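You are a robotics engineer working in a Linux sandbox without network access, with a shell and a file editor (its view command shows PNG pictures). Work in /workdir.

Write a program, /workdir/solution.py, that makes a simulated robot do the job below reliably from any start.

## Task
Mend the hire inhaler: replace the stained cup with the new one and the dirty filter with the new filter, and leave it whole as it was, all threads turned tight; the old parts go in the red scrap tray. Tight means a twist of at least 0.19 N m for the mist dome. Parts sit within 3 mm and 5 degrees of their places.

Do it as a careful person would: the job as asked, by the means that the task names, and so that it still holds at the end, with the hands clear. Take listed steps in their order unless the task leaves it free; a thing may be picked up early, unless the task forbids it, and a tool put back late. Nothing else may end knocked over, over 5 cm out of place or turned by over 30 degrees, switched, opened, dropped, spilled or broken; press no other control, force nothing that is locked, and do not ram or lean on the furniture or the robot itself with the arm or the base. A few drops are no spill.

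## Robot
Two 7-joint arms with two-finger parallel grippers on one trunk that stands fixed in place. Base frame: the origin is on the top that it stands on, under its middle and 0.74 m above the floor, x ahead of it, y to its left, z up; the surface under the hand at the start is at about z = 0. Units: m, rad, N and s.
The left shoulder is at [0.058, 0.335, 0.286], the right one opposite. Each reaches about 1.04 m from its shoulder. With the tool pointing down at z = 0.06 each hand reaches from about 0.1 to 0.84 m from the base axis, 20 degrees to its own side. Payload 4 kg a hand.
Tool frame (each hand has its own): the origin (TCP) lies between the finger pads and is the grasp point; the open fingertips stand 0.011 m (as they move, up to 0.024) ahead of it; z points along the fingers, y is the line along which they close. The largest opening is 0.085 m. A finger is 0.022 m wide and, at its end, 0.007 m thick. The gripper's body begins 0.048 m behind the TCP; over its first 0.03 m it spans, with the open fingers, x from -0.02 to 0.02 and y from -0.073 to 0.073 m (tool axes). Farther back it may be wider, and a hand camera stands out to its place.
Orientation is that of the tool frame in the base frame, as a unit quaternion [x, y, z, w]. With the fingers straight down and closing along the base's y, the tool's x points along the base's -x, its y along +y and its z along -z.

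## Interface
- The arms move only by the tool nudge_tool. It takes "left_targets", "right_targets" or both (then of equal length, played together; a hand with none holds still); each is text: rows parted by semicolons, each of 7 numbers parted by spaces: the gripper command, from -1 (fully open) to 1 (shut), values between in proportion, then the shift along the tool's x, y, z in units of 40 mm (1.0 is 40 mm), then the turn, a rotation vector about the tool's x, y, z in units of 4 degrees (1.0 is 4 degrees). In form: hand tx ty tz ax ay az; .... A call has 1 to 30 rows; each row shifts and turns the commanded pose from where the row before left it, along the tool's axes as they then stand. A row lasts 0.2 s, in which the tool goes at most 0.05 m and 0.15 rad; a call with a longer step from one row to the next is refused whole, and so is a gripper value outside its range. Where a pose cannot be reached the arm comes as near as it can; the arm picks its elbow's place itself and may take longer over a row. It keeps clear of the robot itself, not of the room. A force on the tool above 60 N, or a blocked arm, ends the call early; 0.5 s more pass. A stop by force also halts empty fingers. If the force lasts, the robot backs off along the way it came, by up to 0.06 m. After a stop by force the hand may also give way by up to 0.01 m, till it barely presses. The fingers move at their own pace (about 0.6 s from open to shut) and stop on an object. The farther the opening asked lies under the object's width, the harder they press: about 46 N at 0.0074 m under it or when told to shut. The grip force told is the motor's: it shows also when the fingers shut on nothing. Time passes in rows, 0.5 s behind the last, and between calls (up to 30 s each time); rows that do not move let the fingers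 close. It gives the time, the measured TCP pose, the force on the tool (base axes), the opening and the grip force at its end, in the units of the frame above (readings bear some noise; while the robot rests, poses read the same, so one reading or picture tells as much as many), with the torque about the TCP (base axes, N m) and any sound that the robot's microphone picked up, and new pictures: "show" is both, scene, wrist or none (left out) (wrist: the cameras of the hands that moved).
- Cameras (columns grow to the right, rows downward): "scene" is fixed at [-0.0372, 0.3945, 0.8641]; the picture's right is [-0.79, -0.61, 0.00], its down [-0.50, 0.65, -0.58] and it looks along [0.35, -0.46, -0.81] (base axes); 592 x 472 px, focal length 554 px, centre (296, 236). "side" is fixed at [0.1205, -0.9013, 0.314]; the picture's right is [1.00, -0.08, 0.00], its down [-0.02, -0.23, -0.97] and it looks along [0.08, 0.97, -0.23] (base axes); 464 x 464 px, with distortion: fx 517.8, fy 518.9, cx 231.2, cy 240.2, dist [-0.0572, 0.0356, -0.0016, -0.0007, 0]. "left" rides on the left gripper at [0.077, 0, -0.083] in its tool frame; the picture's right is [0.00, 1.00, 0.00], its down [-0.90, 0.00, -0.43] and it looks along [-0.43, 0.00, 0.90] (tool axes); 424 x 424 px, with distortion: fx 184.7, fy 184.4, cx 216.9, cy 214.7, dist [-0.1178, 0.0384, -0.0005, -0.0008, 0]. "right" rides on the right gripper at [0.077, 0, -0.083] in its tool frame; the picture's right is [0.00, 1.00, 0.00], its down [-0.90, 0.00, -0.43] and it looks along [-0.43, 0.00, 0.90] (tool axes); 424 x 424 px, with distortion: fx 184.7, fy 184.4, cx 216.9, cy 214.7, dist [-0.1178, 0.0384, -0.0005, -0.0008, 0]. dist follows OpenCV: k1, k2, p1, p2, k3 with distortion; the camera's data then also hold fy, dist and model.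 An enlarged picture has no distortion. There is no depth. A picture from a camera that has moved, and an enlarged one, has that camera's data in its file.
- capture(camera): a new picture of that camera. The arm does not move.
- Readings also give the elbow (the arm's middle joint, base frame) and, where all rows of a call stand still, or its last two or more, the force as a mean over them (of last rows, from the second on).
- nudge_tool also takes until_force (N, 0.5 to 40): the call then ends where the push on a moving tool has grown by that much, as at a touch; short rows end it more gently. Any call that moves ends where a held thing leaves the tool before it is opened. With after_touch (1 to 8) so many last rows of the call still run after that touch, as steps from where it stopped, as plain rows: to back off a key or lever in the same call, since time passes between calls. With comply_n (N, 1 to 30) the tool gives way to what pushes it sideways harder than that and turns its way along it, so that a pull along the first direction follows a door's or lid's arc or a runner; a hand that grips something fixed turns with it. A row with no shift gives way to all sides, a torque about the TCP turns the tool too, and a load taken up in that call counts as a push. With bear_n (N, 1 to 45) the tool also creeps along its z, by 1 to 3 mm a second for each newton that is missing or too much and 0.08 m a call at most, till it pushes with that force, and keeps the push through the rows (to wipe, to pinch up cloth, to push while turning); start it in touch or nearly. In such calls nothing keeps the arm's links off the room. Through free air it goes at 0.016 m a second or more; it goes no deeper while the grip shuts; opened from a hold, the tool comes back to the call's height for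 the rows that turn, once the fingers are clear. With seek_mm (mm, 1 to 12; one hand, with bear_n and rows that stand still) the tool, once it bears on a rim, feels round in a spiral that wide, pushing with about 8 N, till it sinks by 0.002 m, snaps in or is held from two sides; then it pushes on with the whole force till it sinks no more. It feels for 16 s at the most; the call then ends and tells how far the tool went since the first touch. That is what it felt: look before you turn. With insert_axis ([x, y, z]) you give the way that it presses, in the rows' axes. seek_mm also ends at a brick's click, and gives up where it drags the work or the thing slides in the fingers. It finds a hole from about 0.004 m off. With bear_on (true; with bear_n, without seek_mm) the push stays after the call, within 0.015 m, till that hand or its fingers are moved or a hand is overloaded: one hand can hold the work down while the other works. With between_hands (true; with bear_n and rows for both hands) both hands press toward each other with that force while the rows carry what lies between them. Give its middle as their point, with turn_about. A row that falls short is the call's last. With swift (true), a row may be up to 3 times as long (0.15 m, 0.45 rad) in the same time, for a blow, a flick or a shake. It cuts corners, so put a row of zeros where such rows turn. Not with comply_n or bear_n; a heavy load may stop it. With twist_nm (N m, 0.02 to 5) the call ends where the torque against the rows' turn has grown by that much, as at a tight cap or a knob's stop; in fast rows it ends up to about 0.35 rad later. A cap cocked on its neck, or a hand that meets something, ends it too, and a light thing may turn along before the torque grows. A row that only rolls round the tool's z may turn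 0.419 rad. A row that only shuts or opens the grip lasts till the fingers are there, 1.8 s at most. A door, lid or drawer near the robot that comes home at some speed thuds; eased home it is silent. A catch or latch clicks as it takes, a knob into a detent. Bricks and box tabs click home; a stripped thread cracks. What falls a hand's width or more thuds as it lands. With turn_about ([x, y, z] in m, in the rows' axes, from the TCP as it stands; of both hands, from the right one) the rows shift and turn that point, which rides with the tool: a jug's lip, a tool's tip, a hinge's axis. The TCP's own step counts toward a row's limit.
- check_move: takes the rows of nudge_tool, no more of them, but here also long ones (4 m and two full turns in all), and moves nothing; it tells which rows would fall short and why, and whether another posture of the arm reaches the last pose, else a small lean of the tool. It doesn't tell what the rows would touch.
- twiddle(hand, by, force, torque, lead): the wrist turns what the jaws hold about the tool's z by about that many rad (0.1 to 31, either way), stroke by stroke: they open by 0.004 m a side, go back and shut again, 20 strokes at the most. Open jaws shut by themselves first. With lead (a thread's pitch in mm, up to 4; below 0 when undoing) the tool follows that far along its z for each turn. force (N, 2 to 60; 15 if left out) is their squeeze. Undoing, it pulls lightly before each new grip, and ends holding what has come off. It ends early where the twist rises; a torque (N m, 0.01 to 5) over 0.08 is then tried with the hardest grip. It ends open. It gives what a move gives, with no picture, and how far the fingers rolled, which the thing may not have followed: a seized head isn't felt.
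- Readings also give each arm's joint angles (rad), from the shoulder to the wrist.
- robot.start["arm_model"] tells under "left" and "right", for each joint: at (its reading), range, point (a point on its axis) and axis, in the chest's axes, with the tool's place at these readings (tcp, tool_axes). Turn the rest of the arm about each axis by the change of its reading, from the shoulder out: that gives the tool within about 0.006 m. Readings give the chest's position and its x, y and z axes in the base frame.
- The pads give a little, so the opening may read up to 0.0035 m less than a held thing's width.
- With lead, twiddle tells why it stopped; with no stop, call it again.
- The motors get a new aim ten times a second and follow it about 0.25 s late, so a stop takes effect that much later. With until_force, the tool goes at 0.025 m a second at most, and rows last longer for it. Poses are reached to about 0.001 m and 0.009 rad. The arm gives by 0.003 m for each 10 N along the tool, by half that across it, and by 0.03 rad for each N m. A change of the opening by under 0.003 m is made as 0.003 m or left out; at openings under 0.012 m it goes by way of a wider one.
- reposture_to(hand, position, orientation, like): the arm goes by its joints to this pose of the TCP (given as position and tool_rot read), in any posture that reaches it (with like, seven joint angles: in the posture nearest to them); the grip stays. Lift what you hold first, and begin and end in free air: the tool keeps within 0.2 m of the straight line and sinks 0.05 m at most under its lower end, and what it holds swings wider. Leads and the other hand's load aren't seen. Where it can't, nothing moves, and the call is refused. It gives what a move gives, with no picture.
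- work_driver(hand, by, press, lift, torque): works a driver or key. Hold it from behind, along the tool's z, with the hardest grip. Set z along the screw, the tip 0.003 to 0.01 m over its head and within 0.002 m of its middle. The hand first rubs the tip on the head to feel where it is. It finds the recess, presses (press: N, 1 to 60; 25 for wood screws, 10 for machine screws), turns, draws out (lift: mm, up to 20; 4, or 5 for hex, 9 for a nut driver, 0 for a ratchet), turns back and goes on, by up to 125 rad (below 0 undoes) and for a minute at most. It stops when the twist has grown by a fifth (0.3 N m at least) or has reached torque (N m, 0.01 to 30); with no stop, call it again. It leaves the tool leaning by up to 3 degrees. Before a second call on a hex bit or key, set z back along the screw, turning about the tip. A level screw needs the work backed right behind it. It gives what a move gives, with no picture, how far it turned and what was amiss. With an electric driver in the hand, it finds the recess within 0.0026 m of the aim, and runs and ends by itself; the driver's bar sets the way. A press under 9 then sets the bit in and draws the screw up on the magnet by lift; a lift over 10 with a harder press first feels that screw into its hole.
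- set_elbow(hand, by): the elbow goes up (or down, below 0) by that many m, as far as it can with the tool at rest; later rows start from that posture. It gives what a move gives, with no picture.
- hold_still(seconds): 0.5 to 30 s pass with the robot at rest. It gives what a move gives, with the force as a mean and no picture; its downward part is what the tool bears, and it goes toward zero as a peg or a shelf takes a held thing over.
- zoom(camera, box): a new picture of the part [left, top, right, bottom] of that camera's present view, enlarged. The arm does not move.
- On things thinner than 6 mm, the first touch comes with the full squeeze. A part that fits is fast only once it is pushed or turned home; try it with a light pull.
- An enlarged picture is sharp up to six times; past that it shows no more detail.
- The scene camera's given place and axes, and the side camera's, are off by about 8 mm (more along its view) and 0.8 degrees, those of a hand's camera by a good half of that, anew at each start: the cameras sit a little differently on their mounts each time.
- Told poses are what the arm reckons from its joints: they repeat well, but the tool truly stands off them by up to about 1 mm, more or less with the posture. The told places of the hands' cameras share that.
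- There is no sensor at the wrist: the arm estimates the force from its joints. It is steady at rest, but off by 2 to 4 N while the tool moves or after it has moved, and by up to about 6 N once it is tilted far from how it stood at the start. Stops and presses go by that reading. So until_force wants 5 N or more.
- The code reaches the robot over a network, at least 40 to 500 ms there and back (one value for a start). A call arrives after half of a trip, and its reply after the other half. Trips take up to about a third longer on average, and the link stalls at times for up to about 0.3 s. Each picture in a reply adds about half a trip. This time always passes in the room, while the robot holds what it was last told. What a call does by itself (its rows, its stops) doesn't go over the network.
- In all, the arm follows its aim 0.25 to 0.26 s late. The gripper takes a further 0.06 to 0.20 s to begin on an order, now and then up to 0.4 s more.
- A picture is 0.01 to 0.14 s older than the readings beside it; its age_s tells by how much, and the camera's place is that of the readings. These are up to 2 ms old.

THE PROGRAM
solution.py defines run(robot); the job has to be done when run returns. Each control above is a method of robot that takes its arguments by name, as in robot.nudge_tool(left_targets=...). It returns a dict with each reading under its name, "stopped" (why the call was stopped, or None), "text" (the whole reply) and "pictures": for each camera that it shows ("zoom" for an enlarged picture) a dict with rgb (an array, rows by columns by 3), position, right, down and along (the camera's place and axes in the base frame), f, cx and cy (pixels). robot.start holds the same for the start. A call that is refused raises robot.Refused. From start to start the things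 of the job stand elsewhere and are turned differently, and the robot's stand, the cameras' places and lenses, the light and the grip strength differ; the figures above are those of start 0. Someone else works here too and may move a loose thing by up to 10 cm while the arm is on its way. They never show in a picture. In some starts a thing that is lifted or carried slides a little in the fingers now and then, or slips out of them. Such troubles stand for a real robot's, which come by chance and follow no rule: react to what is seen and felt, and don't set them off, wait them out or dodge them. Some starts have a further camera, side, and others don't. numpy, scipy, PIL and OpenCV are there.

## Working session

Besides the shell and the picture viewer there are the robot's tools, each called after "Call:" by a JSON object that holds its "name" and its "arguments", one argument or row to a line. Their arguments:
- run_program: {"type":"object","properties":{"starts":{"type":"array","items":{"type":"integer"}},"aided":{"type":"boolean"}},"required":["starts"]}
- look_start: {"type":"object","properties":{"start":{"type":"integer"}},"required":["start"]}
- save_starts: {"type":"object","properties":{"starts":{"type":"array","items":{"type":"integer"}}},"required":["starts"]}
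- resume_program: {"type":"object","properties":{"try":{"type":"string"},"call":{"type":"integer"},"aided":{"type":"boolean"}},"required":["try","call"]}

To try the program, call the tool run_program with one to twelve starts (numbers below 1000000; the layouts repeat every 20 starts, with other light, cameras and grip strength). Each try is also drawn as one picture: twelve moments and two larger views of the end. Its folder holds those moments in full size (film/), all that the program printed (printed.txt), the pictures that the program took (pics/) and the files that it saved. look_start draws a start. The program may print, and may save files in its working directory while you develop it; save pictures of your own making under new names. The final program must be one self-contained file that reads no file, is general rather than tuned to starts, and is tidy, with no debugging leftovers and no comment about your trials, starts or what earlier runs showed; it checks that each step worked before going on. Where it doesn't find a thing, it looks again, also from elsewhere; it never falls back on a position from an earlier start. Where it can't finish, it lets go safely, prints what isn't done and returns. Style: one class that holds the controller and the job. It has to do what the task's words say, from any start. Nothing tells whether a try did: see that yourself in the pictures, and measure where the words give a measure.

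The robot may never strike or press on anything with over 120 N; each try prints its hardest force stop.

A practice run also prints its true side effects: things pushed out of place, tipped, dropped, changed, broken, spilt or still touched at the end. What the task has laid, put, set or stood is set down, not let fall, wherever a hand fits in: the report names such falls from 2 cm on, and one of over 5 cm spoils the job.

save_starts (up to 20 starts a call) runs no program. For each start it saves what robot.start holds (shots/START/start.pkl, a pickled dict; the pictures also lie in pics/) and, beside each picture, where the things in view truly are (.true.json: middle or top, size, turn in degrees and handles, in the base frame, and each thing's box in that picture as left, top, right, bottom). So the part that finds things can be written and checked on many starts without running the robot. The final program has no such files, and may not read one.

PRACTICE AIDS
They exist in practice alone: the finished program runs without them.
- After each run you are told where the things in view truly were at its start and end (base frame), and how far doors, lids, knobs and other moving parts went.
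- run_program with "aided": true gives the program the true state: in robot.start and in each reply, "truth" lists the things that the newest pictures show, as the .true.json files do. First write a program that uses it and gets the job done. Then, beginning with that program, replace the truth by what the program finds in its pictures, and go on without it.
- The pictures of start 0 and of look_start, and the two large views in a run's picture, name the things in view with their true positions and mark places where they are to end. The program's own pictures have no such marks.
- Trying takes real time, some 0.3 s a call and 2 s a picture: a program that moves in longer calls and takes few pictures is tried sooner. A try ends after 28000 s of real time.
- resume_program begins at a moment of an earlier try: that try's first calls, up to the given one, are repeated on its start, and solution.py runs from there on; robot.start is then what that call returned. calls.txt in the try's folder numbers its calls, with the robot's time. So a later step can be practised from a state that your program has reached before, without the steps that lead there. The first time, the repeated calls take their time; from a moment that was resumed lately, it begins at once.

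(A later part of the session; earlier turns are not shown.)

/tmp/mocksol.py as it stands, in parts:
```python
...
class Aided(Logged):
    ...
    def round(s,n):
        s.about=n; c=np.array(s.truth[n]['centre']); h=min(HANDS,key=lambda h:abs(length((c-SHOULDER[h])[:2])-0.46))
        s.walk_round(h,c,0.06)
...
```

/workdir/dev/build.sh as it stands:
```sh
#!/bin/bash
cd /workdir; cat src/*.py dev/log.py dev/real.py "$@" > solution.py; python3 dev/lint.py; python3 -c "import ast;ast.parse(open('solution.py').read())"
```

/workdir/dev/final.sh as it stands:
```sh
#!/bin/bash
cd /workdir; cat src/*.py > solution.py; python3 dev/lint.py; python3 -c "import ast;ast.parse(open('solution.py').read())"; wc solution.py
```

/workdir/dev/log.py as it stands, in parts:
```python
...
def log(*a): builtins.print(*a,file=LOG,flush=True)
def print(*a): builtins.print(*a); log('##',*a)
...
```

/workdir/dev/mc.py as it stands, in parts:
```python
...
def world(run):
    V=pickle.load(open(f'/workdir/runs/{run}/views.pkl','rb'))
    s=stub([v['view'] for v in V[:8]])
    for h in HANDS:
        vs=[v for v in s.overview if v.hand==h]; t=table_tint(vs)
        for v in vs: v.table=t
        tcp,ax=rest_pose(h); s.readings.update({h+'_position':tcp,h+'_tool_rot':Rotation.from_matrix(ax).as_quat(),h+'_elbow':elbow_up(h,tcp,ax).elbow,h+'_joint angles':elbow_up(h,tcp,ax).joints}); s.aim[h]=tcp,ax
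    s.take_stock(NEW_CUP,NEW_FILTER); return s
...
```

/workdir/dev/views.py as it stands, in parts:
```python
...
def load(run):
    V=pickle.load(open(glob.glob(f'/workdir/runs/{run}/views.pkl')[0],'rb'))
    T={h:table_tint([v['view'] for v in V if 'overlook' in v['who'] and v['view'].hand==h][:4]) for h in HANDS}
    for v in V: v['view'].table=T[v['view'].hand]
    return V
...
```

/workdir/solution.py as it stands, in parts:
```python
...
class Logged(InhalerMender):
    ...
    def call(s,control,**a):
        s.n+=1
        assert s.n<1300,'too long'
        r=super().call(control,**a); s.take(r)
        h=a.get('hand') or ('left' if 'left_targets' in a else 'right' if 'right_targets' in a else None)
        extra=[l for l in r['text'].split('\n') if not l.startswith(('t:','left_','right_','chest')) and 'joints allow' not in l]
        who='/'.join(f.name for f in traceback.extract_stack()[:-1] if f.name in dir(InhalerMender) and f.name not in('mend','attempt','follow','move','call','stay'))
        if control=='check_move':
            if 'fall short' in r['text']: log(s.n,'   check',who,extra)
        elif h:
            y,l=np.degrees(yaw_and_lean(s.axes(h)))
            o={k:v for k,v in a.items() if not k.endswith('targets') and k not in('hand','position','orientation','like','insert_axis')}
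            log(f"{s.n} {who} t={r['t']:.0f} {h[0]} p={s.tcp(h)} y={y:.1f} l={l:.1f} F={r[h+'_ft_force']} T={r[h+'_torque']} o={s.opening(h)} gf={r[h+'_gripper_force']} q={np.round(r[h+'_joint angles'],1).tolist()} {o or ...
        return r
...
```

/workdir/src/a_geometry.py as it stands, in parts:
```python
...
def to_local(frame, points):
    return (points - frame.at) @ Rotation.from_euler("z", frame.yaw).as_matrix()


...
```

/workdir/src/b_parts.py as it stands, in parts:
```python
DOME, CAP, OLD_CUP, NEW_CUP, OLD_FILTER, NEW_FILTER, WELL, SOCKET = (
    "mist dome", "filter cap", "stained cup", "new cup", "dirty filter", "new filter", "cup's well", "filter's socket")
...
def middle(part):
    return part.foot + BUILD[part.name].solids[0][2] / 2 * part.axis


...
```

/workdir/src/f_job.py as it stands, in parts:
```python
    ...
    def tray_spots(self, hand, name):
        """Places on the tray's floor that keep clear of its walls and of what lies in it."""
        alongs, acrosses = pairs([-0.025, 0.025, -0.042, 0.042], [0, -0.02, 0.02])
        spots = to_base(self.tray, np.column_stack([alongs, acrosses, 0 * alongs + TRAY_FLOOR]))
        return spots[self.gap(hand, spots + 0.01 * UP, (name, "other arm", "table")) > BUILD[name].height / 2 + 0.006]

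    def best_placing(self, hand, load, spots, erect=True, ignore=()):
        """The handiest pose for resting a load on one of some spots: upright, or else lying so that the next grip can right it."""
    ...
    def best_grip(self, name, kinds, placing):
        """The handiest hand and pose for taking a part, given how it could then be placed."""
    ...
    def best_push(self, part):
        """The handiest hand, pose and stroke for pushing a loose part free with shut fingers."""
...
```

```bash
cd /workdir && python3 - <<'EOF'
import glob,re,numpy as np
R=[]
for f in sorted(glob.glob('runs/028*/log.txt')+glob.glob('runs/031*/log.txt')):
    last=None
    for l in open(f):
        m=re.match(r'   FIT (examine|grasp)/recognise (.*) m=(\S+) .*err (.*)',l)
        if m:
            if m[1]=='examine': last=float(m[3])
            else: R.append((round(float(m[3])/last,2),last,float(m[3]),m[2],m[4],f.split('/')[1]))
print(len(R))
for r in sorted(R)[:16]: print(r)
EOF
```

```text
324
(0.03, 1.46, 0.04, 'new filter', '([6.4, -50.7, -1.6], 0)', '031_start202')
(0.04, 1.67, 0.07, 'new cup', '([-43.0, 18.0, -42.8], 180)', '031_start213')
(0.04, 1.85, 0.08, 'new cup', '([32.6, -38.6, -8.7], 0)', '031_start105')
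(0.16, 0.93, 0.15, 'new filter', '([-72.0, 37.5, 9.3], 0)', '028_start117')
(0.2, 1.08, 0.22, 'dirty filter', '([-89.6, -8.5, -14.3], 90)', '028_start108')
(0.2, 1.14, 0.23, 'dirty filter', '([5.7, -48.4, -69.4], 90)', '028_start108')
(0.21, 1.07, 0.22, 'dirty filter', '([-90.3, -5.6, -13.9], 90)', '028_start108')
(0.21, 1.07, 0.22, 'new filter', '([0.1, -6.0, 2.0], 0)', '031_start110')
(0.21, 1.18, 0.25, 'dirty filter', '([3.2, -51.5, -68.0], 90)', '028_start108')
(0.23, 1.15, 0.27, 'new filter', '([-46.6, 52.6, 12.2], 0)', '028_start117')
(0.28, 1.09, 0.3, 'dirty filter', '([-4.3, -58.3, -63.6], 90)', '028_start108')
(0.29, 1.18, 0.34, 'new filter', '([-1.9, 1.0, 2.0], 0)', '031_start117')
(0.31, 1.14, 0.35, 'new filter', '([-2.1, 0.4, 2.0], 0)', '031_start117')
(0.36, 1.15, 0.41, 'new filter', '([-1.8, 1.1, 2.0], 0)', '031_start117')
(0.38, 1.11, 0.42, 'new filter', '([-1.3, 0.9, 2.0], 0)', '028_start117')
(0.42, 1.14, 0.48, 'new filter', '([-1.7, 0.6, 2.0], 0)', '028_start117')
```

```bash
cd /workdir/dev && cat > t4.py <<'EOF'
from mc import *
run='031_start110'; s=world(run); V=load(run)
v=[v for v in V if OLD_FILTER in v['parts'] and v['parts'][OLD_FILTER].foot[2]<0.03][0]
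s.parts,s.seated,s.inhaler,s.tray=v['parts'],v['seated'],v['inhaler'],v['tray']; name=OLD_FILTER; part=s.parts[name]
print(to_local(s.tray,middle(part)),{k:p.foot.round(3).tolist() for k,p in s.parts.items()})
for clutter in (s.clutter,None):
    s.clutter=clutter
    print(s.best_grip(name,other_grips,lambda h,l:Record(cost=0)))
    print(s.best_grip(name,other_grips,lambda hand,load:s.best_placing(hand, load, s.tray_spots(hand, name), erect=False)))
    print(s.best_push(part))
EOF
OMP_NUM_THREADS=1 python3 t4.py; sed -n 452,456p ../runs/031_start110/log.txt | cut -c1-200;  tail -22 ../runs/031_start110/log.txt | cut -c1-200
```

```text
[0.04 0.03 0.01] {'new filter': [0.076, -0.038, 0.0], 'stained cup': [0.361, -0.34, 0.004], 'filter cap': [0.381, -0.159, 0.0], 'new cup': [0.221, 0.015, 0.052], 'mist dome': [0.221, 0.015, 0.062], 'dirty filter': [0.294, -0.369, 0.012]}
namespace(cost=inf)
namespace(cost=inf)
namespace(cost=inf)
namespace(cost=inf)
namespace(cost=inf)
namespace(cost=inf)
## FOUND dirty filter (array([ 0.293, -0.355,  0.013]), array([-0.04,  1.  ,  0.04])) true ([0.293, -0.355, 0.013], 90)
499 install/take_for_seat/aim_at/withdraw/travel t=1108 r p=[ 0.4181 -0.5504  0.3404] y=-31.6 l=0.1 F=[0.3, 1.4, -0.4] T=[-0.17, -0.08, -0.02] o=0.0853 gf=0.0 q=[-0.6, 0.3, -0.0, 1.4, 0.0, 1.4, -0.0] 
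501 install/take_for_seat/aim_at/examine/peer/travel t=1116 l p=[ 0.0718 -0.0304  0.2265] y=-60.1 l=15.3 F=[0.4, 0.4, 1.1] T=[0.0, 0.08, 0.1] o=0.03 gf=0.0 q=[0.9, 0.5, -0.8, 1.7, 0.2, 1.3, -0.7]  
502 install/take_for_seat/aim_at/examine/peer/travel t=1117 l p=[ 0.0722 -0.0295  0.1361] y=-59.9 l=15.2 F=[-0.1, 0.1, 0.8] T=[0.01, -0.04, -0.01] o=0.03 gf=0.0 q=[1.0, 0.6, -0.7, 1.8, 0.3, 1.1, -0.7]
503    picture 94 install/take_for_seat/aim_at/examine/peer
752 put_cap_on/relax t=1649 l p=[ 0.2944 -0.0593  0.1097] y=-60.5 l=0.1 F=[-2.1, 3.5, 14.2] T=[-0.02, 0.14, 0.08] o=0.0 gf=26.7 q=[0.6, 0.7, -0.6, 1.8, 0.5, 0.9, -0.4]  
753 put_cap_on/rise t=1650 l p=[ 0.2954 -0.0584  0.1234] y=-60.4 l=0.1 F=[0.6, -0.1, -0.2] T=[-0.01, 0.11, -0.01] o=0.0 gf=28.0 q=[0.6, 0.6, -0.6, 1.7, 0.5, 0.9, -0.4]  
755 put_cap_on/check_seated/examine/peer/travel t=1652 l p=[ 0.2613 -0.0004  0.1524] y=-60.4 l=-0.1 F=[1.5, -0.6, -0.1] T=[0.22, 0.1, -0.08] o=0.0 gf=28.8 q=[0.5, 0.5, -0.7, 1.9, 0.4, 0.9, -0.4]  
756    picture 158 put_cap_on/check_seated/examine/peer
   FIT examine/recognise filter cap m=1.85 moved [0.8, -0.1, 0.0] tilt 0 err ([0.2, 0.1, 0.5], 0)
758 check_scrap/handiest/withdraw/travel t=1661 l p=[0.4172 0.5497 0.4261] y=31.5 l=0.1 F=[0.1, 1.2, 0.7] T=[-0.06, -0.15, 0.07] o=0.0 gf=28.4 q=[-0.7, 0.3, -0.1, 1.2, 0.0, 1.7, -0.0]  
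759 check_scrap/handiest/withdraw/travel t=1663 l p=[0.4179 0.5496 0.3378] y=31.4 l=0.3 F=[0.7, 0.8, 0.7] T=[-0.06, 0.1, 0.06] o=0.0 gf=28.4 q=[-0.7, 0.3, -0.1, 1.4, 0.0, 1.4, -0.0]  
761 check_scrap/measure_tray/peer/travel t=1667 r p=[ 0.2582 -0.3337  0.1766] y=-0.7 l=-0.2 F=[-1.0, -0.3, 1.5] T=[0.06, -0.2, 0.09] o=0.0853 gf=0.1 q=[-0.4, -0.1, -0.3, 2.4, -0.0, 0.8, 0.1]  
762    picture 159 check_scrap/measure_tray/peer
   LOCATE [ 0.3356 -0.3372  0.    ] 175 0.49
764 check_scrap/examine/peer/travel t=1671 r p=[ 0.2152 -0.3542  0.1807] y=-0.8 l=-0.2 F=[0.9, -2.0, 0.6] T=[0.33, 0.06, 0.13] o=0.0853 gf=0.1 q=[-0.4, -0.2, -0.2, 2.5, -0.1, 0.8, 0.2]  
765    picture 160 check_scrap/examine/peer
   FIT examine/recognise dirty filter m=1.73 moved [-0.4, -0.0, -0.0] tilt 88 err ([-0.4, 0.1, 0.0], 90)
767 check_scrap/measure_tray/peer/travel t=1674 r p=[ 0.2583 -0.3353  0.1773] y=-1.1 l=0.1 F=[-1.8, -0.4, 1.0] T=[0.01, -0.38, 0.03] o=0.0853 gf=0.0 q=[-0.4, -0.1, -0.3, 2.4, -0.0, 0.8, 0.0]  
768    picture 161 check_scrap/measure_tray/peer
   LOCATE [ 0.3321 -0.3395 -0.    ] -8 0.47
770 check_scrap/examine/peer/travel t=1678 r p=[ 0.2924 -0.3377  0.0881] y=-1.3 l=0.1 F=[-0.8, -0.7, 1.4] T=[0.17, -0.14, 0.09] o=0.0853 gf=0.1 q=[-0.3, 0.3, -0.3, 2.5, 0.2, 0.4, -0.2]  
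771    picture 162 check_scrap/examine/peer
   FIT examine/recognise stained cup m=1.88 moved [0.1, -0.1, -0.0] tilt 0 err ([0.0, -0.4, -0.0], 0)
773 withdraw/travel t=1684 r p=[ 0.4183 -0.5513  0.3391] y=-31.7 l=0.4 F=[-1.7, 0.7, 1.4] T=[-0.23, -0.42, -0.06] o=0.0853 gf=0.0 q=[-0.7, 0.3, -0.2, 1.4, 0.0, 1.4, -0.0]  
## The inhaler is mended.
## REAL 1851 CPU 257
```

```bash
cd /workdir && dev/final.sh && cp solution.py dev/solution_032.py && cp -r src dev/src_032 && grep -nE 'truth|open\(|pickle|import ' solution.py; awk 'length>150' solution.py | wc -l
```

```text
unused looks_clean
unused run
 1641 10095 86809 solution.py
1:import re
2:from itertools import product
3:from types import SimpleNamespace as Record
5:import cv2
6:import numpy as np
7:from scipy import ndimage
8:from scipy.optimize import least_squares
9:from scipy.spatial.transform import Rotation
0
```

Call:
{"name": "run_program", "arguments": {
  "starts": [132,133,134,135,136,137,138,139,140,141,142,143]
}}

```text
start 132: the program ran to its end; ended at 676 s after 371 calls; force stops 0; side effects: none; picture: runs/032_start132/film.png
truly, at the start (base frame, m): new cup middle [0.292, 0.18, 0.019], turned 145.0 degrees; new filter middle [0.316, 0.29, 0.014], turned 124.0 degrees; mist dome middle [0.338, 0.066, 0.09], turned -85.0 degrees; mouthpiece middle [0.338, 0.066, 0.126], turned -85.0 degrees; filter cap middle [0.347, -0.039, 0.071], turned -85.0 degrees; stained cup middle [0.338, 0.066, 0.071], turned -85.0 degrees; red scrap tray top [0.447, -0.257, 0.004], turned -62.0 degrees; leaflet middle [0.577, 0.074, 0.133], turned -85.0 degrees; hire inhaler middle [0.337, 0.02, 0.037], turned -85.0 degrees; scrap tray middle [0.447, -0.257, 0.014], turned -62.0 degrees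; sea salt spray box middle [0.582, 0.461, 0.075], turned -89.0 degrees
truly, at the end (base frame, m): new cup middle [0.338, 0.065, 0.071], turned 125.0 degrees; new filter middle [0.348, -0.039, 0.066], turned 112.0 degrees; mist dome middle [0.338, 0.066, 0.09], turned 148.0 degrees; mouthpiece middle [0.338, 0.066, 0.126], turned 148.0 degrees; filter cap middle [0.348, -0.039, 0.071], turned 56.0 degrees; stained cup middle [0.459, -0.282, 0.023], turned -174.0 degrees; dirty filter middle [0.437, -0.238, 0.018], turned 155.0 degrees; red scrap tray top [0.447, -0.257, 0.004], turned -62.0 degrees; sea salt spray box middle [0.582, 0.461, 0.075], turned -89.0 degrees; wash bottle middle [0.648, -0.403, 0.105], turned -110.0 degrees; leaflet middle [0.438, 0.855, 0.133], turned -175.0 degrees; box of nitrile gloves middle [0.669, -0.727, 0.033], turned -81.0 degrees; scrap tray middle [0.447, -0.257, 0.014], turned -62.0 degrees
The mist dome took a twist of 0.65 N m.
The inhaler is mended.

start 133: the program ran to its end; ended at 589 s after 386 calls; force stops 0; side effects: none; picture: runs/032_start133/film.png
truly, at the start (base frame, m): new cup middle [0.18, 0.309, 0.019], turned -11.0 degrees; new filter middle [0.112, 0.179, 0.014], turned -103.0 degrees; mist dome middle [0.24, 0.08, 0.09], turned -59.0 degrees; mouthpiece middle [0.24, 0.08, 0.126], turned -59.0 degrees; filter cap middle [0.294, -0.011, 0.071], turned -59.0 degrees; stained cup middle [0.24, 0.08, 0.071], turned -59.0 degrees; red scrap tray top [0.253, -0.273, 0.004], turned -56.0 degrees; leaflet middle [0.457, 0.133, 0.133], turned -55.0 degrees; hire inhaler middle [0.259, 0.038, 0.037], turned -59.0 degrees; sea salt spray box middle [0.293, 0.541, 0.075],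 turned -63.0 degrees; sea salt spray box middle [0.244, 0.611, 0.075], turned -56.0 degrees
truly, at the end (base frame, m): new cup middle [0.241, 0.08, 0.071], turned 88.0 degrees; new filter middle [0.294, -0.011, 0.066], turned -103.0 degrees; mist dome middle [0.24, 0.08, 0.09], turned -140.0 degrees; mouthpiece middle [0.24, 0.08, 0.126], turned -140.0 degrees; filter cap middle [0.294, -0.011, 0.071], turned 40.0 degrees; stained cup middle [0.246, -0.256, 0.023], turned -110.0 degrees; dirty filter middle [0.262, -0.292, 0.018], turned -59.0 degrees; red scrap tray top [0.253, -0.273, 0.004], turned -56.0 degrees; sea salt spray box middle [0.293, 0.541, 0.075], turned -63.0 degrees; sea salt spray box middle [0.244, 0.611, 0.075], turned -56.0 degrees
The mist dome took a twist of 0.59 N m.
The inhaler is mended.

start 134: the program ran to its end; ended at 554 s after 378 calls; force stops 0; side effects: none; picture: runs/032_start134/film.png
truly, at the start (base frame, m): new cup middle [0.381, 0.245, 0.019], turned 51.0 degrees; new filter middle [0.248, 0.101, 0.014], turned 132.0 degrees; mist dome middle [0.367, 0.05, 0.09], turned -103.0 degrees; mouthpiece middle [0.367, 0.05, 0.126], turned -103.0 degrees; filter cap middle [0.343, -0.052, 0.071], turned -103.0 degrees; stained cup middle [0.367, 0.05, 0.071], turned -103.0 degrees; red scrap tray top [0.198, -0.201, 0.004], turned -106.0 degrees; hire inhaler middle [0.352, 0.008, 0.037], turned -103.0 degrees; leaflet middle [0.561, 0.082, 0.133], turned -106.0 degrees; scrap tray middle [0.198, -0.201, 0.014], turned -106.0 degrees; wash bottle middle [0.511, -0.493, 0.105], turned -128.0 degrees; sea salt spray box middle [0.725, 0.346, 0.075], turned -107.0 degrees
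truly, at the end (base frame, m): new cup middle [0.367, 0.051, 0.071], turned 21.0 degrees; new filter middle [0.343, -0.052, 0.066], turned 133.0 degrees; mist dome middle [0.367, 0.051, 0.09], turned 177.0 degrees; mouthpiece middle [0.367, 0.051, 0.126], turned 177.0 degrees; filter cap middle [0.343, -0.052, 0.071], turned -6.0 degrees; stained cup middle [0.207, -0.175, 0.023], turned -133.0 degrees; dirty filter middle [0.194, -0.231, 0.018], turned -123.0 degrees; red scrap tray top [0.198, -0.202, 0.004], turned -106.0 degrees; wash bottle middle [0.511, -0.493, 0.105], turned -128.0 degrees; box of nitrile gloves middle [0.27, 0.756, 0.033], turned 161.0 degrees; box of nitrile gloves middle [0.428, -0.806, 0.033], turned -99.0 degrees; sea salt spray box middle [0.738, 0.431, 0.075], turned -100.0 degrees
The mist dome took a twist of 0.93 N m.
The inhaler is mended.

start 135: the program ran to its end; ended at 615 s after 381 calls; force stops 0; side effects: none; picture: runs/032_start135/film.png
truly, at the start (base frame, m): new cup middle [0.323, 0.308, 0.019], turned -41.0 degrees; new filter middle [0.399, 0.206, 0.014], turned -85.0 degrees; mist dome middle [0.385, 0.108, 0.09], turned -91.0 degrees; mouthpiece middle [0.385, 0.108, 0.126], turned -91.0 degrees; filter cap middle [0.383, 0.003, 0.071], turned -91.0 degrees; stained cup middle [0.385, 0.108, 0.071], turned -91.0 degrees; red scrap tray top [0.301, -0.193, 0.004], turned -109.0 degrees; sea salt spray box middle [0.673, 0.473, 0.075], turned -95.0 degrees; sea salt spray box middle [0.668, 0.558, 0.075], turned -88.0 degrees; hire inhaler middle [0.379, 0.063, 0.037], turned -91.0 degrees; leaflet middle [0.598, 0.02, 0.133], turned -90.0 degrees; scrap tray middle [0.301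, -0.193, 0.014], turned -109.0 degrees
truly, at the end (base frame, m): new cup middle [0.385, 0.108, 0.071], turned -62.0 degrees; new filter middle [0.383, 0.003, 0.066], turned 144.0 degrees; mist dome middle [0.385, 0.108, 0.09], turned -167.0 degrees; mouthpiece middle [0.385, 0.108, 0.126], turned -167.0 degrees; filter cap middle [0.383, 0.003, 0.071], turned 19.0 degrees; stained cup middle [0.309, -0.171, 0.023], turned -131.0 degrees; dirty filter middle [0.294, -0.218, 0.018], turned -153.0 degrees; red scrap tray top [0.301, -0.194, 0.004], turned -109.0 degrees; wash bottle middle [0.641, -0.392, 0.105], turned -116.0 degrees; sea salt spray box middle [0.673, 0.473, 0.075], turned -95.0 degrees; box of nitrile gloves middle [0.625, -0.716, 0.033], turned -87.0 degrees
The mist dome took a twist of 0.94 N m.
The inhaler is mended.

start 136: the program ran to its end; ended at 1228 s after 567 calls; force stops 0; side effects: none; picture: runs/032_start136/film.png
truly, at the start (base frame, m): new cup middle [0.304, 0.248, 0.019], turned -126.0 degrees; new filter middle [0.236, 0.146, 0.014], turned 84.0 degrees; mist dome middle [0.401, -0.059, 0.09], turned -83.0 degrees; mouthpiece middle [0.401, -0.059, 0.126], turned -83.0 degrees; filter cap middle [0.415, -0.163, 0.071], turned -83.0 degrees; stained cup middle [0.401, -0.059, 0.071], turned -83.0 degrees; red scrap tray top [0.285, -0.321, 0.004], turned -81.0 degrees; leaflet middle [0.604, 0.036, 0.133], turned -76.0 degrees; scrap tray middle [0.285, -0.321, 0.014], turned -81.0 degrees; hire inhaler middle [0.402, -0.104, 0.037], turned -83.0 degrees; sea salt spray box middle [0.633, 0.344, 0.075], turned -87.0 degrees; wash bottle middle [0.728, -0.516, 0.105], turned -108.0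 degrees; sea salt spray box middle [0.616, 0.428, 0.075], turned -80.0 degrees
truly, at the end (base frame, m): new cup middle [0.402, -0.058, 0.071], turned -155.0 degrees; new filter middle [0.236, 0.146, 0.014], turned 84.0 degrees; mist dome middle [0.167, 0.377, 0.029], turned 157.0 degrees; mouthpiece middle [0.164, 0.342, 0.019], turned 158.0 degrees; filter cap middle [0.44, -0.3, 0.016], turned -33.0 degrees; stained cup middle [0.282, -0.297, 0.023], turned -83.0 degrees; dirty filter middle [0.415, -0.163, 0.066], turned -83.0 degrees; red scrap tray top [0.285, -0.321, 0.004], turned -81.0 degrees; leaflet middle [0.475, 0.734, 0.133], turned -173.0 degrees; sea salt spray box middle [0.616, 0.428, 0.075], turned -80.0 degrees; sea salt spray box middle [0.633, 0.344, 0.075], turned -87.0 degrees; wash bottle middle [0.728, -0.516, 0.105], turned -108.0 degrees; scrap tray middle [0.285, -0.321, 0.014], turned -81.0 degrees
Trouble: the mist dome slipped out of the fingers.
Trouble: neither hand could get at the mist dome.
Trouble: neither hand could get at the mist dome.
Trouble: neither hand could get at the mist dome.
Trouble: neither hand could get at the mist dome.
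Trouble: neither hand could get at the mist dome.
Trouble: neither hand could get at the mist dome.
Trouble: neither hand could get at the mist dome.
Not done: screwing the mist dome on; putting the dirty filter in the tray; fitting the new filter; pressing the filter cap on; a last look at the dirty filter; a last look at the stained cup.

start 137: the program ran to its end; ended at 591 s after 384 calls; force stops 0; side effects: none; picture: runs/032_start137/film.png
truly, at the start (base frame, m): new cup middle [0.318, 0.281, 0.019], turned -149.0 degrees; new filter middle [0.4, 0.254, 0.014], turned 51.0 degrees; mist dome middle [0.316, 0.149, 0.09], turned -83.0 degrees; mouthpiece middle [0.316, 0.149, 0.126], turned -83.0 degrees; filter cap middle [0.329, 0.045, 0.071], turned -83.0 degrees; stained cup middle [0.316, 0.149, 0.071], turned -83.0 degrees; red scrap tray top [0.297, -0.204, 0.004], turned -115.0 degrees; sea salt spray box middle [0.548, 0.551, 0.075], turned -87.0 degrees; sea salt spray box middle [0.531, 0.635, 0.075], turned -80.0 degrees; hire inhaler middle [0.316, 0.104, 0.037], turned -83.0 degrees; leaflet middle [0.559, 0.13, 0.133], turned -83.0 degrees; scrap tray middle [0.297, -0.204, 0.014], turned -115.0 degrees
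truly, at the end (base frame, m): new cup middle [0.315, 0.149, 0.071], turned -159.0 degrees; new filter middle [0.329, 0.044, 0.066], turned -22.0 degrees; mist dome middle [0.315, 0.149, 0.09], turned 147.0 degrees; mouthpiece middle [0.315, 0.149, 0.126], turned 147.0 degrees; filter cap middle [0.329, 0.045, 0.071], turned 58.0 degrees; stained cup middle [0.288, -0.227, 0.023], turned -123.0 degrees; dirty filter middle [0.308, -0.185, 0.018], turned -73.0 degrees; red scrap tray top [0.297, -0.204, 0.004], turned -115.0 degrees; sea salt spray box middle [0.548, 0.551, 0.075], turned -87.0 degrees; sea salt spray box middle [0.531, 0.635, 0.075], turned -80.0 degrees; box of nitrile gloves middle [0.671, -0.633, 0.033], turned -79.0 degrees; wash bottle middle [0.64, -0.31, 0.105], turned -108.0 degrees; pouring frame middle [0.444, -0.823, 0.005], turned -85.0 degrees; tip plate middle [0.354, -0.834, 0.007], turned -80.0 degrees
The mist dome took a twist of 1.02 N m.
The inhaler is mended.

start 138: the program ran to its end; ended at 2799 s after 1115 calls; force stops 0; side effects: none; picture: runs/032_start138/film.png
truly, at the start (base frame, m): new cup middle [0.104, 0.084, 0.019], turned -69.0 degrees; new filter middle [0.237, 0.229, 0.014], turned -169.0 degrees; mist dome middle [0.293, 0.054, 0.09], turned -77.0 degrees; mouthpiece middle [0.293, 0.054, 0.126], turned -77.0 degrees; filter cap middle [0.318, -0.048, 0.071], turned -77.0 degrees; stained cup middle [0.293, 0.054, 0.071], turned -77.0 degrees; red scrap tray top [0.436, -0.227, 0.004], turned -75.0 degrees; leaflet middle [0.505, 0.11, 0.133], turned -76.0 degrees; scrap tray middle [0.436, -0.227, 0.014], turned -75.0 degrees; hire inhaler middle [0.299, 0.009, 0.037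], turned -77.0 degrees; wash bottle middle [0.666, -0.367, 0.105], turned -102.0 degrees; sea salt spray box middle [0.481, 0.479, 0.075], turned -81.0 degrees
truly, at the end (base frame, m): new cup middle [0.293, 0.055, 0.071], turned -100.0 degrees; new filter middle [0.318, -0.048, 0.066], turned 174.0 degrees; mist dome middle [0.293, 0.054, 0.09], turned -157.0 degrees; mouthpiece middle [0.293, 0.054, 0.126], turned -157.0 degrees; filter cap middle [0.21, 0.121, 0.016], turned -105.0 degrees; stained cup middle [0.431, -0.203, 0.023], turned -176.0 degrees; dirty filter middle [0.439, -0.249, 0.018], turned -26.0 degrees; red scrap tray top [0.436, -0.227, 0.004], turned -75.0 degrees; sea salt spray box middle [0.455, 0.56, 0.075], turned -74.0 degrees; sea salt spray box middle [0.481, 0.479, 0.075], turned -81.0 degrees; wash bottle middle [0.666, -0.367, 0.105], turned -102.0 degrees; leaflet middle [0.283, 0.849, 0.133], turned -167.0 degrees
Trouble: the filter cap slipped out of the fingers.
The mist dome took a twist of 0.57 N m.
Trouble: the new filter slipped out of the fingers.
Trouble: the new filter is not to be found.
Trouble: the new filter is not to be found.
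Trouble: the new filter is not to be found.
Trouble: the new filter is not to be found.
Trouble: the new filter is not to be found.
Trouble: the new filter is not to be found.
Trouble: the new filter is not to be found.
Not done: fitting the new filter; pressing the filter cap on; a last look at the dirty filter; a last look at the stained cup.

start 139: the program ran to its end; ended at 630 s after 375 calls; force stops 0; side effects: none; picture: runs/032_start139/film.png
truly, at the start (base frame, m): new cup middle [0.324, 0.218, 0.019], turned -11.0 degrees; new filter middle [0.353, 0.058, 0.014], turned 44.0 degrees; mist dome middle [0.395, -0.035, 0.09], turned -90.0 degrees; mouthpiece middle [0.395, -0.035, 0.126], turned -90.0 degrees; filter cap middle [0.394, -0.14, 0.071], turned -90.0 degrees; stained cup middle [0.395, -0.035, 0.071], turned -90.0 degrees; red scrap tray top [0.307, -0.306, 0.004], turned -92.0 degrees; leaflet middle [0.577, 0.05, 0.133], turned -88.0 degrees; hire inhaler middle [0.389, -0.08, 0.037], turned -90.0 degrees; scrap tray middle [0.307, -0.306, 0.014], turned -92.0 degrees; wash bottle middle [0.655, -0.533, 0.105], turned -115.0 degrees
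truly, at the end (base frame, m): new cup middle [0.395, -0.035, 0.071], turned -31.0 degrees; new filter middle [0.394, -0.14, 0.066], turned -16.0 degrees; mist dome middle [0.395, -0.035, 0.09], turned 146.0 degrees; mouthpiece middle [0.395, -0.035, 0.126], turned 146.0 degrees; filter cap middle [0.394, -0.14, 0.071], turned -1.0 degrees; stained cup middle [0.311, -0.284, 0.023], turned -92.0 degrees; dirty filter middle [0.309, -0.335, 0.018], turned 150.0 degrees; red scrap tray top [0.307, -0.306, 0.004], turned -92.0 degrees; wash bottle middle [0.655, -0.533, 0.105], turned -115.0 degrees; leaflet middle [0.576, 0.74, 0.133], turned 180.0 degrees; sea salt spray box middle [0.673, 0.418, 0.075], turned -87.0 degrees; box of nitrile gloves middle [0.145, 0.632, 0.033], turned 174.0 degrees; scrap tray middle [0.307, -0.306, 0.014], turned -92.0 degrees
The mist dome took a twist of 0.73 N m.
The inhaler is mended.

start 140: the program ran to its end; ended at 676 s after 429 calls; force stops 0; side effects: none; picture: runs/032_start140/film.png
truly, at the start (base frame, m): new cup middle [0.133, 0.054, 0.019], turned 51.0 degrees; new filter middle [0.28, 0.274, 0.014], turned -17.0 degrees; mist dome middle [0.312, 0.062, 0.09], turned -80.0 degrees; mouthpiece middle [0.312, 0.062, 0.126], turned -80.0 degrees; filter cap middle [0.331, -0.041, 0.071], turned -80.0 degrees; stained cup middle [0.312, 0.062, 0.071], turned -80.0 degrees; red scrap tray top [0.246, -0.308, 0.004], turned -49.0 degrees; leaflet middle [0.513, 0.137, 0.133], turned -88.0 degrees; hire inhaler middle [0.315, 0.017, 0.037], turned -80.0 degrees; scrap tray middle [0.246, -0.308, 0.014], turned -49.0 degrees; wash bottle middle [0.66, -0.38, 0.105], turned -105.0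 degrees
truly, at the end (base frame, m): new cup middle [0.313, 0.063, 0.071], turned 41.0 degrees; new filter middle [0.331, -0.042, 0.066], turned -36.0 degrees; mist dome middle [0.312, 0.062, 0.09], turned -169.0 degrees; mouthpiece middle [0.312, 0.062, 0.126], turned -169.0 degrees; filter cap middle [0.331, -0.041, 0.071], turned 35.0 degrees; stained cup middle [0.234, -0.297, 0.023], turned -40.0 degrees; dirty filter middle [0.268, -0.334, 0.018], turned -80.0 degrees; red scrap tray top [0.246, -0.309, 0.004], turned -49.0 degrees; sea salt spray box middle [0.503, 0.558, 0.075], turned -77.0 degrees; sea salt spray box middle [0.524, 0.475, 0.075], turned -84.0 degrees; wash bottle middle [0.66, -0.38, 0.105], turned -105.0 degrees; leaflet middle [0.349, 0.857, 0.133], turned -170.0 degrees; scrap tray middle [0.246, -0.309, 0.014], turned -49.0 degrees; box of nitrile gloves middle [0.707, -0.701, 0.033], turned -76.0 degrees
The mist dome took a twist of 0.58 N m.
Trouble: the filter cap is not where it was.
The inhaler is mended.

start 141: the program ran to its end; ended at 640 s after 424 calls; force stops 0; side effects: none; picture: runs/032_start141/film.png
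truly, at the start (base frame, m): new cup middle [0.159, 0.318, 0.019], turned 54.0 degrees; new filter middle [0.35, 0.206, 0.014], turned -47.0 degrees; mist dome middle [0.331, 0.111, 0.09], turned -90.0 degrees; mouthpiece middle [0.331, 0.111, 0.126], turned -90.0 degrees; filter cap middle [0.331, 0.006, 0.071], turned -90.0 degrees; stained cup middle [0.331, 0.111, 0.071], turned -90.0 degrees; red scrap tray top [0.225, -0.201, 0.004], turned -58.0 degrees; leaflet middle [0.561, 0.208, 0.133], turned -92.0 degrees; hire inhaler middle [0.326, 0.066, 0.037], turned -90.0 degrees; sea salt spray box middle [0.611, 0.482, 0.075], turned -94.0 degrees; sea salt spray box middle [0.604, 0.567, 0.075], turned -87.0 degrees; scrap tray middle [0.225, -0.201, 0.014], turned -58.0 degrees
truly, at the end (base frame, m): new cup middle [0.332, 0.112, 0.071], turned 115.0 degrees; new filter middle [0.331, 0.006, 0.066], turned 173.0 degrees; mist dome middle [0.331, 0.111, 0.09], turned -176.0 degrees; mouthpiece middle [0.331, 0.111, 0.126], turned -176.0 degrees; filter cap middle [0.331, 0.006, 0.071], turned 10.0 degrees; stained cup middle [0.206, -0.177, 0.023], turned -140.0 degrees; dirty filter middle [0.236, -0.217, 0.018], turned -100.0 degrees; red scrap tray top [0.225, -0.201, 0.004], turned -58.0 degrees; sea salt spray box middle [0.604, 0.567, 0.075], turned -87.0 degrees; sea salt spray box middle [0.611, 0.482, 0.075], turned -94.0 degrees; wash bottle middle [0.597, -0.384, 0.105], turned -115.0 degrees; box of nitrile gloves middle [0.588, -0.708, 0.033], turned -86.0 degrees; leaflet middle [0.503, 0.888, 0.133], turned -180.0 degrees; leaflet middle [0.561, 0.208, 0.133], turned -92.0 degrees
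Trouble: the new cup is not where it was.
The mist dome took a twist of 0.62 N m.
The inhaler is mended.

start 142: the program ran to its end; ended at 666 s after 381 calls; force stops 0; side effects: none; picture: runs/032_start142/film.png
truly, at the start (base frame, m): new cup middle [0.281, 0.27, 0.019], turned 178.0 degrees; new filter middle [0.257, 0.325, 0.014], turned 113.0 degrees; mist dome middle [0.281, 0.108, 0.09], turned -78.0 degrees; mouthpiece middle [0.281, 0.108, 0.126], turned -78.0 degrees; filter cap middle [0.302, 0.005, 0.071], turned -78.0 degrees; stained cup middle [0.281, 0.108, 0.071], turned -78.0 degrees; red scrap tray top [0.196, -0.203, 0.004], turned -46.0 degrees; sea salt spray box middle [0.483, 0.527, 0.075], turned -82.0 degrees; sea salt spray box middle [0.46, 0.609, 0.075], turned -75.0 degrees; hire inhaler middle [0.285, 0.063, 0.037], turned -78.0 degrees; leaflet middle [0.507, 0.169, 0.133], turned -78.0 degrees; scrap tray middle [0.196, -0.203, 0.014], turned -46.0 degrees
truly, at the end (base frame, m): new cup middle [0.282, 0.108, 0.071], turned 165.0 degrees; new filter middle [0.303, 0.005, 0.066], turned 63.0 degrees; mist dome middle [0.281, 0.109, 0.09], turned -174.0 degrees; mouthpiece middle [0.281, 0.109, 0.126], turned -174.0 degrees; filter cap middle [0.302, 0.006, 0.071], turned 41.0 degrees; stained cup middle [0.218, -0.223, 0.023], turned -108.0 degrees; dirty filter middle [0.181, -0.188, 0.018], turned -68.0 degrees; red scrap tray top [0.196, -0.203, 0.004], turned -46.0 degrees; sea salt spray box middle [0.483, 0.527, 0.075], turned -82.0 degrees; sea salt spray box middle [0.46, 0.609, 0.075], turned -75.0 degrees; wash bottle middle [0.639, -0.325, 0.105], turned -103.0 degrees;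 box of nitrile gloves middle [0.694, -0.645, 0.033], turned -74.0 degrees
The mist dome took a twist of 0.85 N m.
The inhaler is mended.

start 143: the program ran to its end; ended at 618 s after 392 calls; force stops 0; side effects: none; picture: runs/032_start143/film.png
truly, at the start (base frame, m): new cup middle [0.304, -0.007, 0.019], turned 163.0 degrees; new filter middle [0.079, 0.227, 0.014], turned 98.0 degrees; mist dome middle [0.207, 0.076, 0.09], turned -91.0 degrees; mouthpiece middle [0.207, 0.076, 0.126], turned -91.0 degrees; filter cap middle [0.206, -0.029, 0.071], turned -91.0 degrees; stained cup middle [0.207, 0.076, 0.071], turned -91.0 degrees; red scrap tray top [0.209, -0.269, 0.004], turned -108.0 degrees; leaflet middle [0.445, 0.069, 0.133], turned -92.0 degrees; wash bottle middle [0.463, -0.424, 0.105], turned -116.0 degrees; scrap tray middle [0.209, -0.269, 0.014], turned -108.0 degrees; hire inhaler middle [0.202, 0.031, 0.037], turned -91.0 degrees; sea salt spray box middle [0.495, 0.441, 0.075], turned -95.0 degrees
truly, at the end (base frame, m): new cup middle [0.207, 0.076, 0.071], turned 53.0 degrees; new filter middle [0.206, -0.03, 0.066], turned -162.0 degrees; mist dome middle [0.207, 0.076, 0.09], turned -176.0 degrees; mouthpiece middle [0.207, 0.076, 0.126], turned -176.0 degrees; filter cap middle [0.206, -0.029, 0.071], turned 39.0 degrees; stained cup middle [0.213, -0.244, 0.023], turned -101.0 degrees; dirty filter middle [0.2, -0.293, 0.018], turned 38.0 degrees; red scrap tray top [0.209, -0.27, 0.004], turned -108.0 degrees; sea salt spray box middle [0.49, 0.526, 0.075], turned -88.0 degrees; wash bottle middle [0.463, -0.424, 0.105], turned -116.0 degrees; sea salt spray box middle [0.495, 0.441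, 0.075], turned -95.0 degrees; box of nitrile gloves middle [0.448, -0.748, 0.033], turned -87.0 degrees; leaflet middle [0.396, 0.849, 0.133], turned 179.0 degrees
The mist dome took a twist of 0.68 N m.
The inhaler is mended.
```

```bash
cd /workdir && dev/build.sh && sed -i 's/assert s.n<1300/assert s.n<560/' solution.py
```

```text
unused looks_clean
unused run
```

Call:
{"name": "run_program", "arguments": {
  "starts": [136,138],
  "aided": true
}}

```text
start 136: the program ran to its end; ended at 543 s after 374 calls; force stops 0; side effects: none; picture: runs/033_start136/film.png
truly, at the start (base frame, m): new cup middle [0.304, 0.248, 0.019], turned -126.0 degrees; new filter middle [0.236, 0.146, 0.014], turned 84.0 degrees; mist dome middle [0.401, -0.059, 0.09], turned -83.0 degrees; mouthpiece middle [0.401, -0.059, 0.126], turned -83.0 degrees; filter cap middle [0.415, -0.163, 0.071], turned -83.0 degrees; stained cup middle [0.401, -0.059, 0.071], turned -83.0 degrees; red scrap tray top [0.285, -0.321, 0.004], turned -81.0 degrees; leaflet middle [0.604, 0.036, 0.133], turned -76.0 degrees; scrap tray middle [0.285, -0.321, 0.014], turned -81.0 degrees; hire inhaler middle [0.402, -0.104, 0.037], turned -83.0 degrees; sea salt spray box middle [0.633, 0.344, 0.075], turned -87.0 degrees; wash bottle middle [0.728, -0.516, 0.105], turned -108.0 degrees; sea salt spray box middle [0.616, 0.428, 0.075], turned -80.0 degrees
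truly, at the end (base frame, m): new cup middle [0.402, -0.058, 0.071], turned -155.0 degrees; new filter middle [0.415, -0.162, 0.066], turned 43.0 degrees; mist dome middle [0.402, -0.059, 0.09], turned 174.0 degrees; mouthpiece middle [0.402, -0.059, 0.126], turned 174.0 degrees; filter cap middle [0.415, -0.163, 0.071], turned -3.0 degrees; stained cup middle [0.282, -0.302, 0.023], turned -153.0 degrees; dirty filter middle [0.287, -0.342, 0.018], turned 168.0 degrees; red scrap tray top [0.285, -0.321, 0.004], turned -81.0 degrees; leaflet middle [0.475, 0.734, 0.133], turned -173.0 degrees; sea salt spray box middle [0.616, 0.428, 0.075], turned -80.0 degrees; sea salt spray box middle [0.633, 0.344, 0.075], turned -87.0 degrees; wash bottle middle [0.728, -0.516, 0.105], turned -108.0 degrees; scrap tray middle [0.285, -0.321, 0.014], turned -81.0 degrees
The mist dome took a twist of 0.95 N m.
The inhaler is mended.
REAL 537 CPU 45

start 138: the program ran to its end; ended at 1090 s after 523 calls; force stops 0; side effects: none; picture: runs/033_start138/film.png
truly, at the start (base frame, m): new cup middle [0.104, 0.084, 0.019], turned -69.0 degrees; new filter middle [0.237, 0.229, 0.014], turned -169.0 degrees; mist dome middle [0.293, 0.054, 0.09], turned -77.0 degrees; mouthpiece middle [0.293, 0.054, 0.126], turned -77.0 degrees; filter cap middle [0.318, -0.048, 0.071], turned -77.0 degrees; stained cup middle [0.293, 0.054, 0.071], turned -77.0 degrees; red scrap tray top [0.436, -0.227, 0.004], turned -75.0 degrees; leaflet middle [0.505, 0.11, 0.133], turned -76.0 degrees; scrap tray middle [0.436, -0.227, 0.014], turned -75.0 degrees; hire inhaler middle [0.299, 0.009, 0.037], turned -77.0 degrees; wash bottle middle [0.666, -0.367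, 0.105], turned -102.0 degrees; sea salt spray box middle [0.481, 0.479, 0.075], turned -81.0 degrees
truly, at the end (base frame, m): new cup middle [0.294, 0.054, 0.071], turned -78.0 degrees; new filter middle [0.318, -0.048, 0.066], turned 171.0 degrees; mist dome middle [0.293, 0.054, 0.09], turned -156.0 degrees; mouthpiece middle [0.293, 0.054, 0.126], turned -156.0 degrees; filter cap middle [0.318, -0.048, 0.071], turned 26.0 degrees; stained cup middle [0.439, -0.25, 0.023], turned -76.0 degrees; dirty filter middle [0.43, -0.203, 0.013], turned 170.0 degrees; red scrap tray top [0.436, -0.227, 0.004], turned -75.0 degrees; sea salt spray box middle [0.455, 0.56, 0.075], turned -74.0 degrees; sea salt spray box middle [0.481, 0.479, 0.075], turned -81.0 degrees; wash bottle middle [0.666, -0.367, 0.105], turned -102.0 degrees; leaflet middle [0.283, 0.849, 0.133], turned -167.0 degrees
Trouble: the new cup is not where it was.
Trouble: the mist dome slipped out of the fingers.
The mist dome took a twist of 1.00 N m.
Trouble: the dirty filter slipped out of the fingers.
The inhaler is mended.
REAL 944 CPU 106
```

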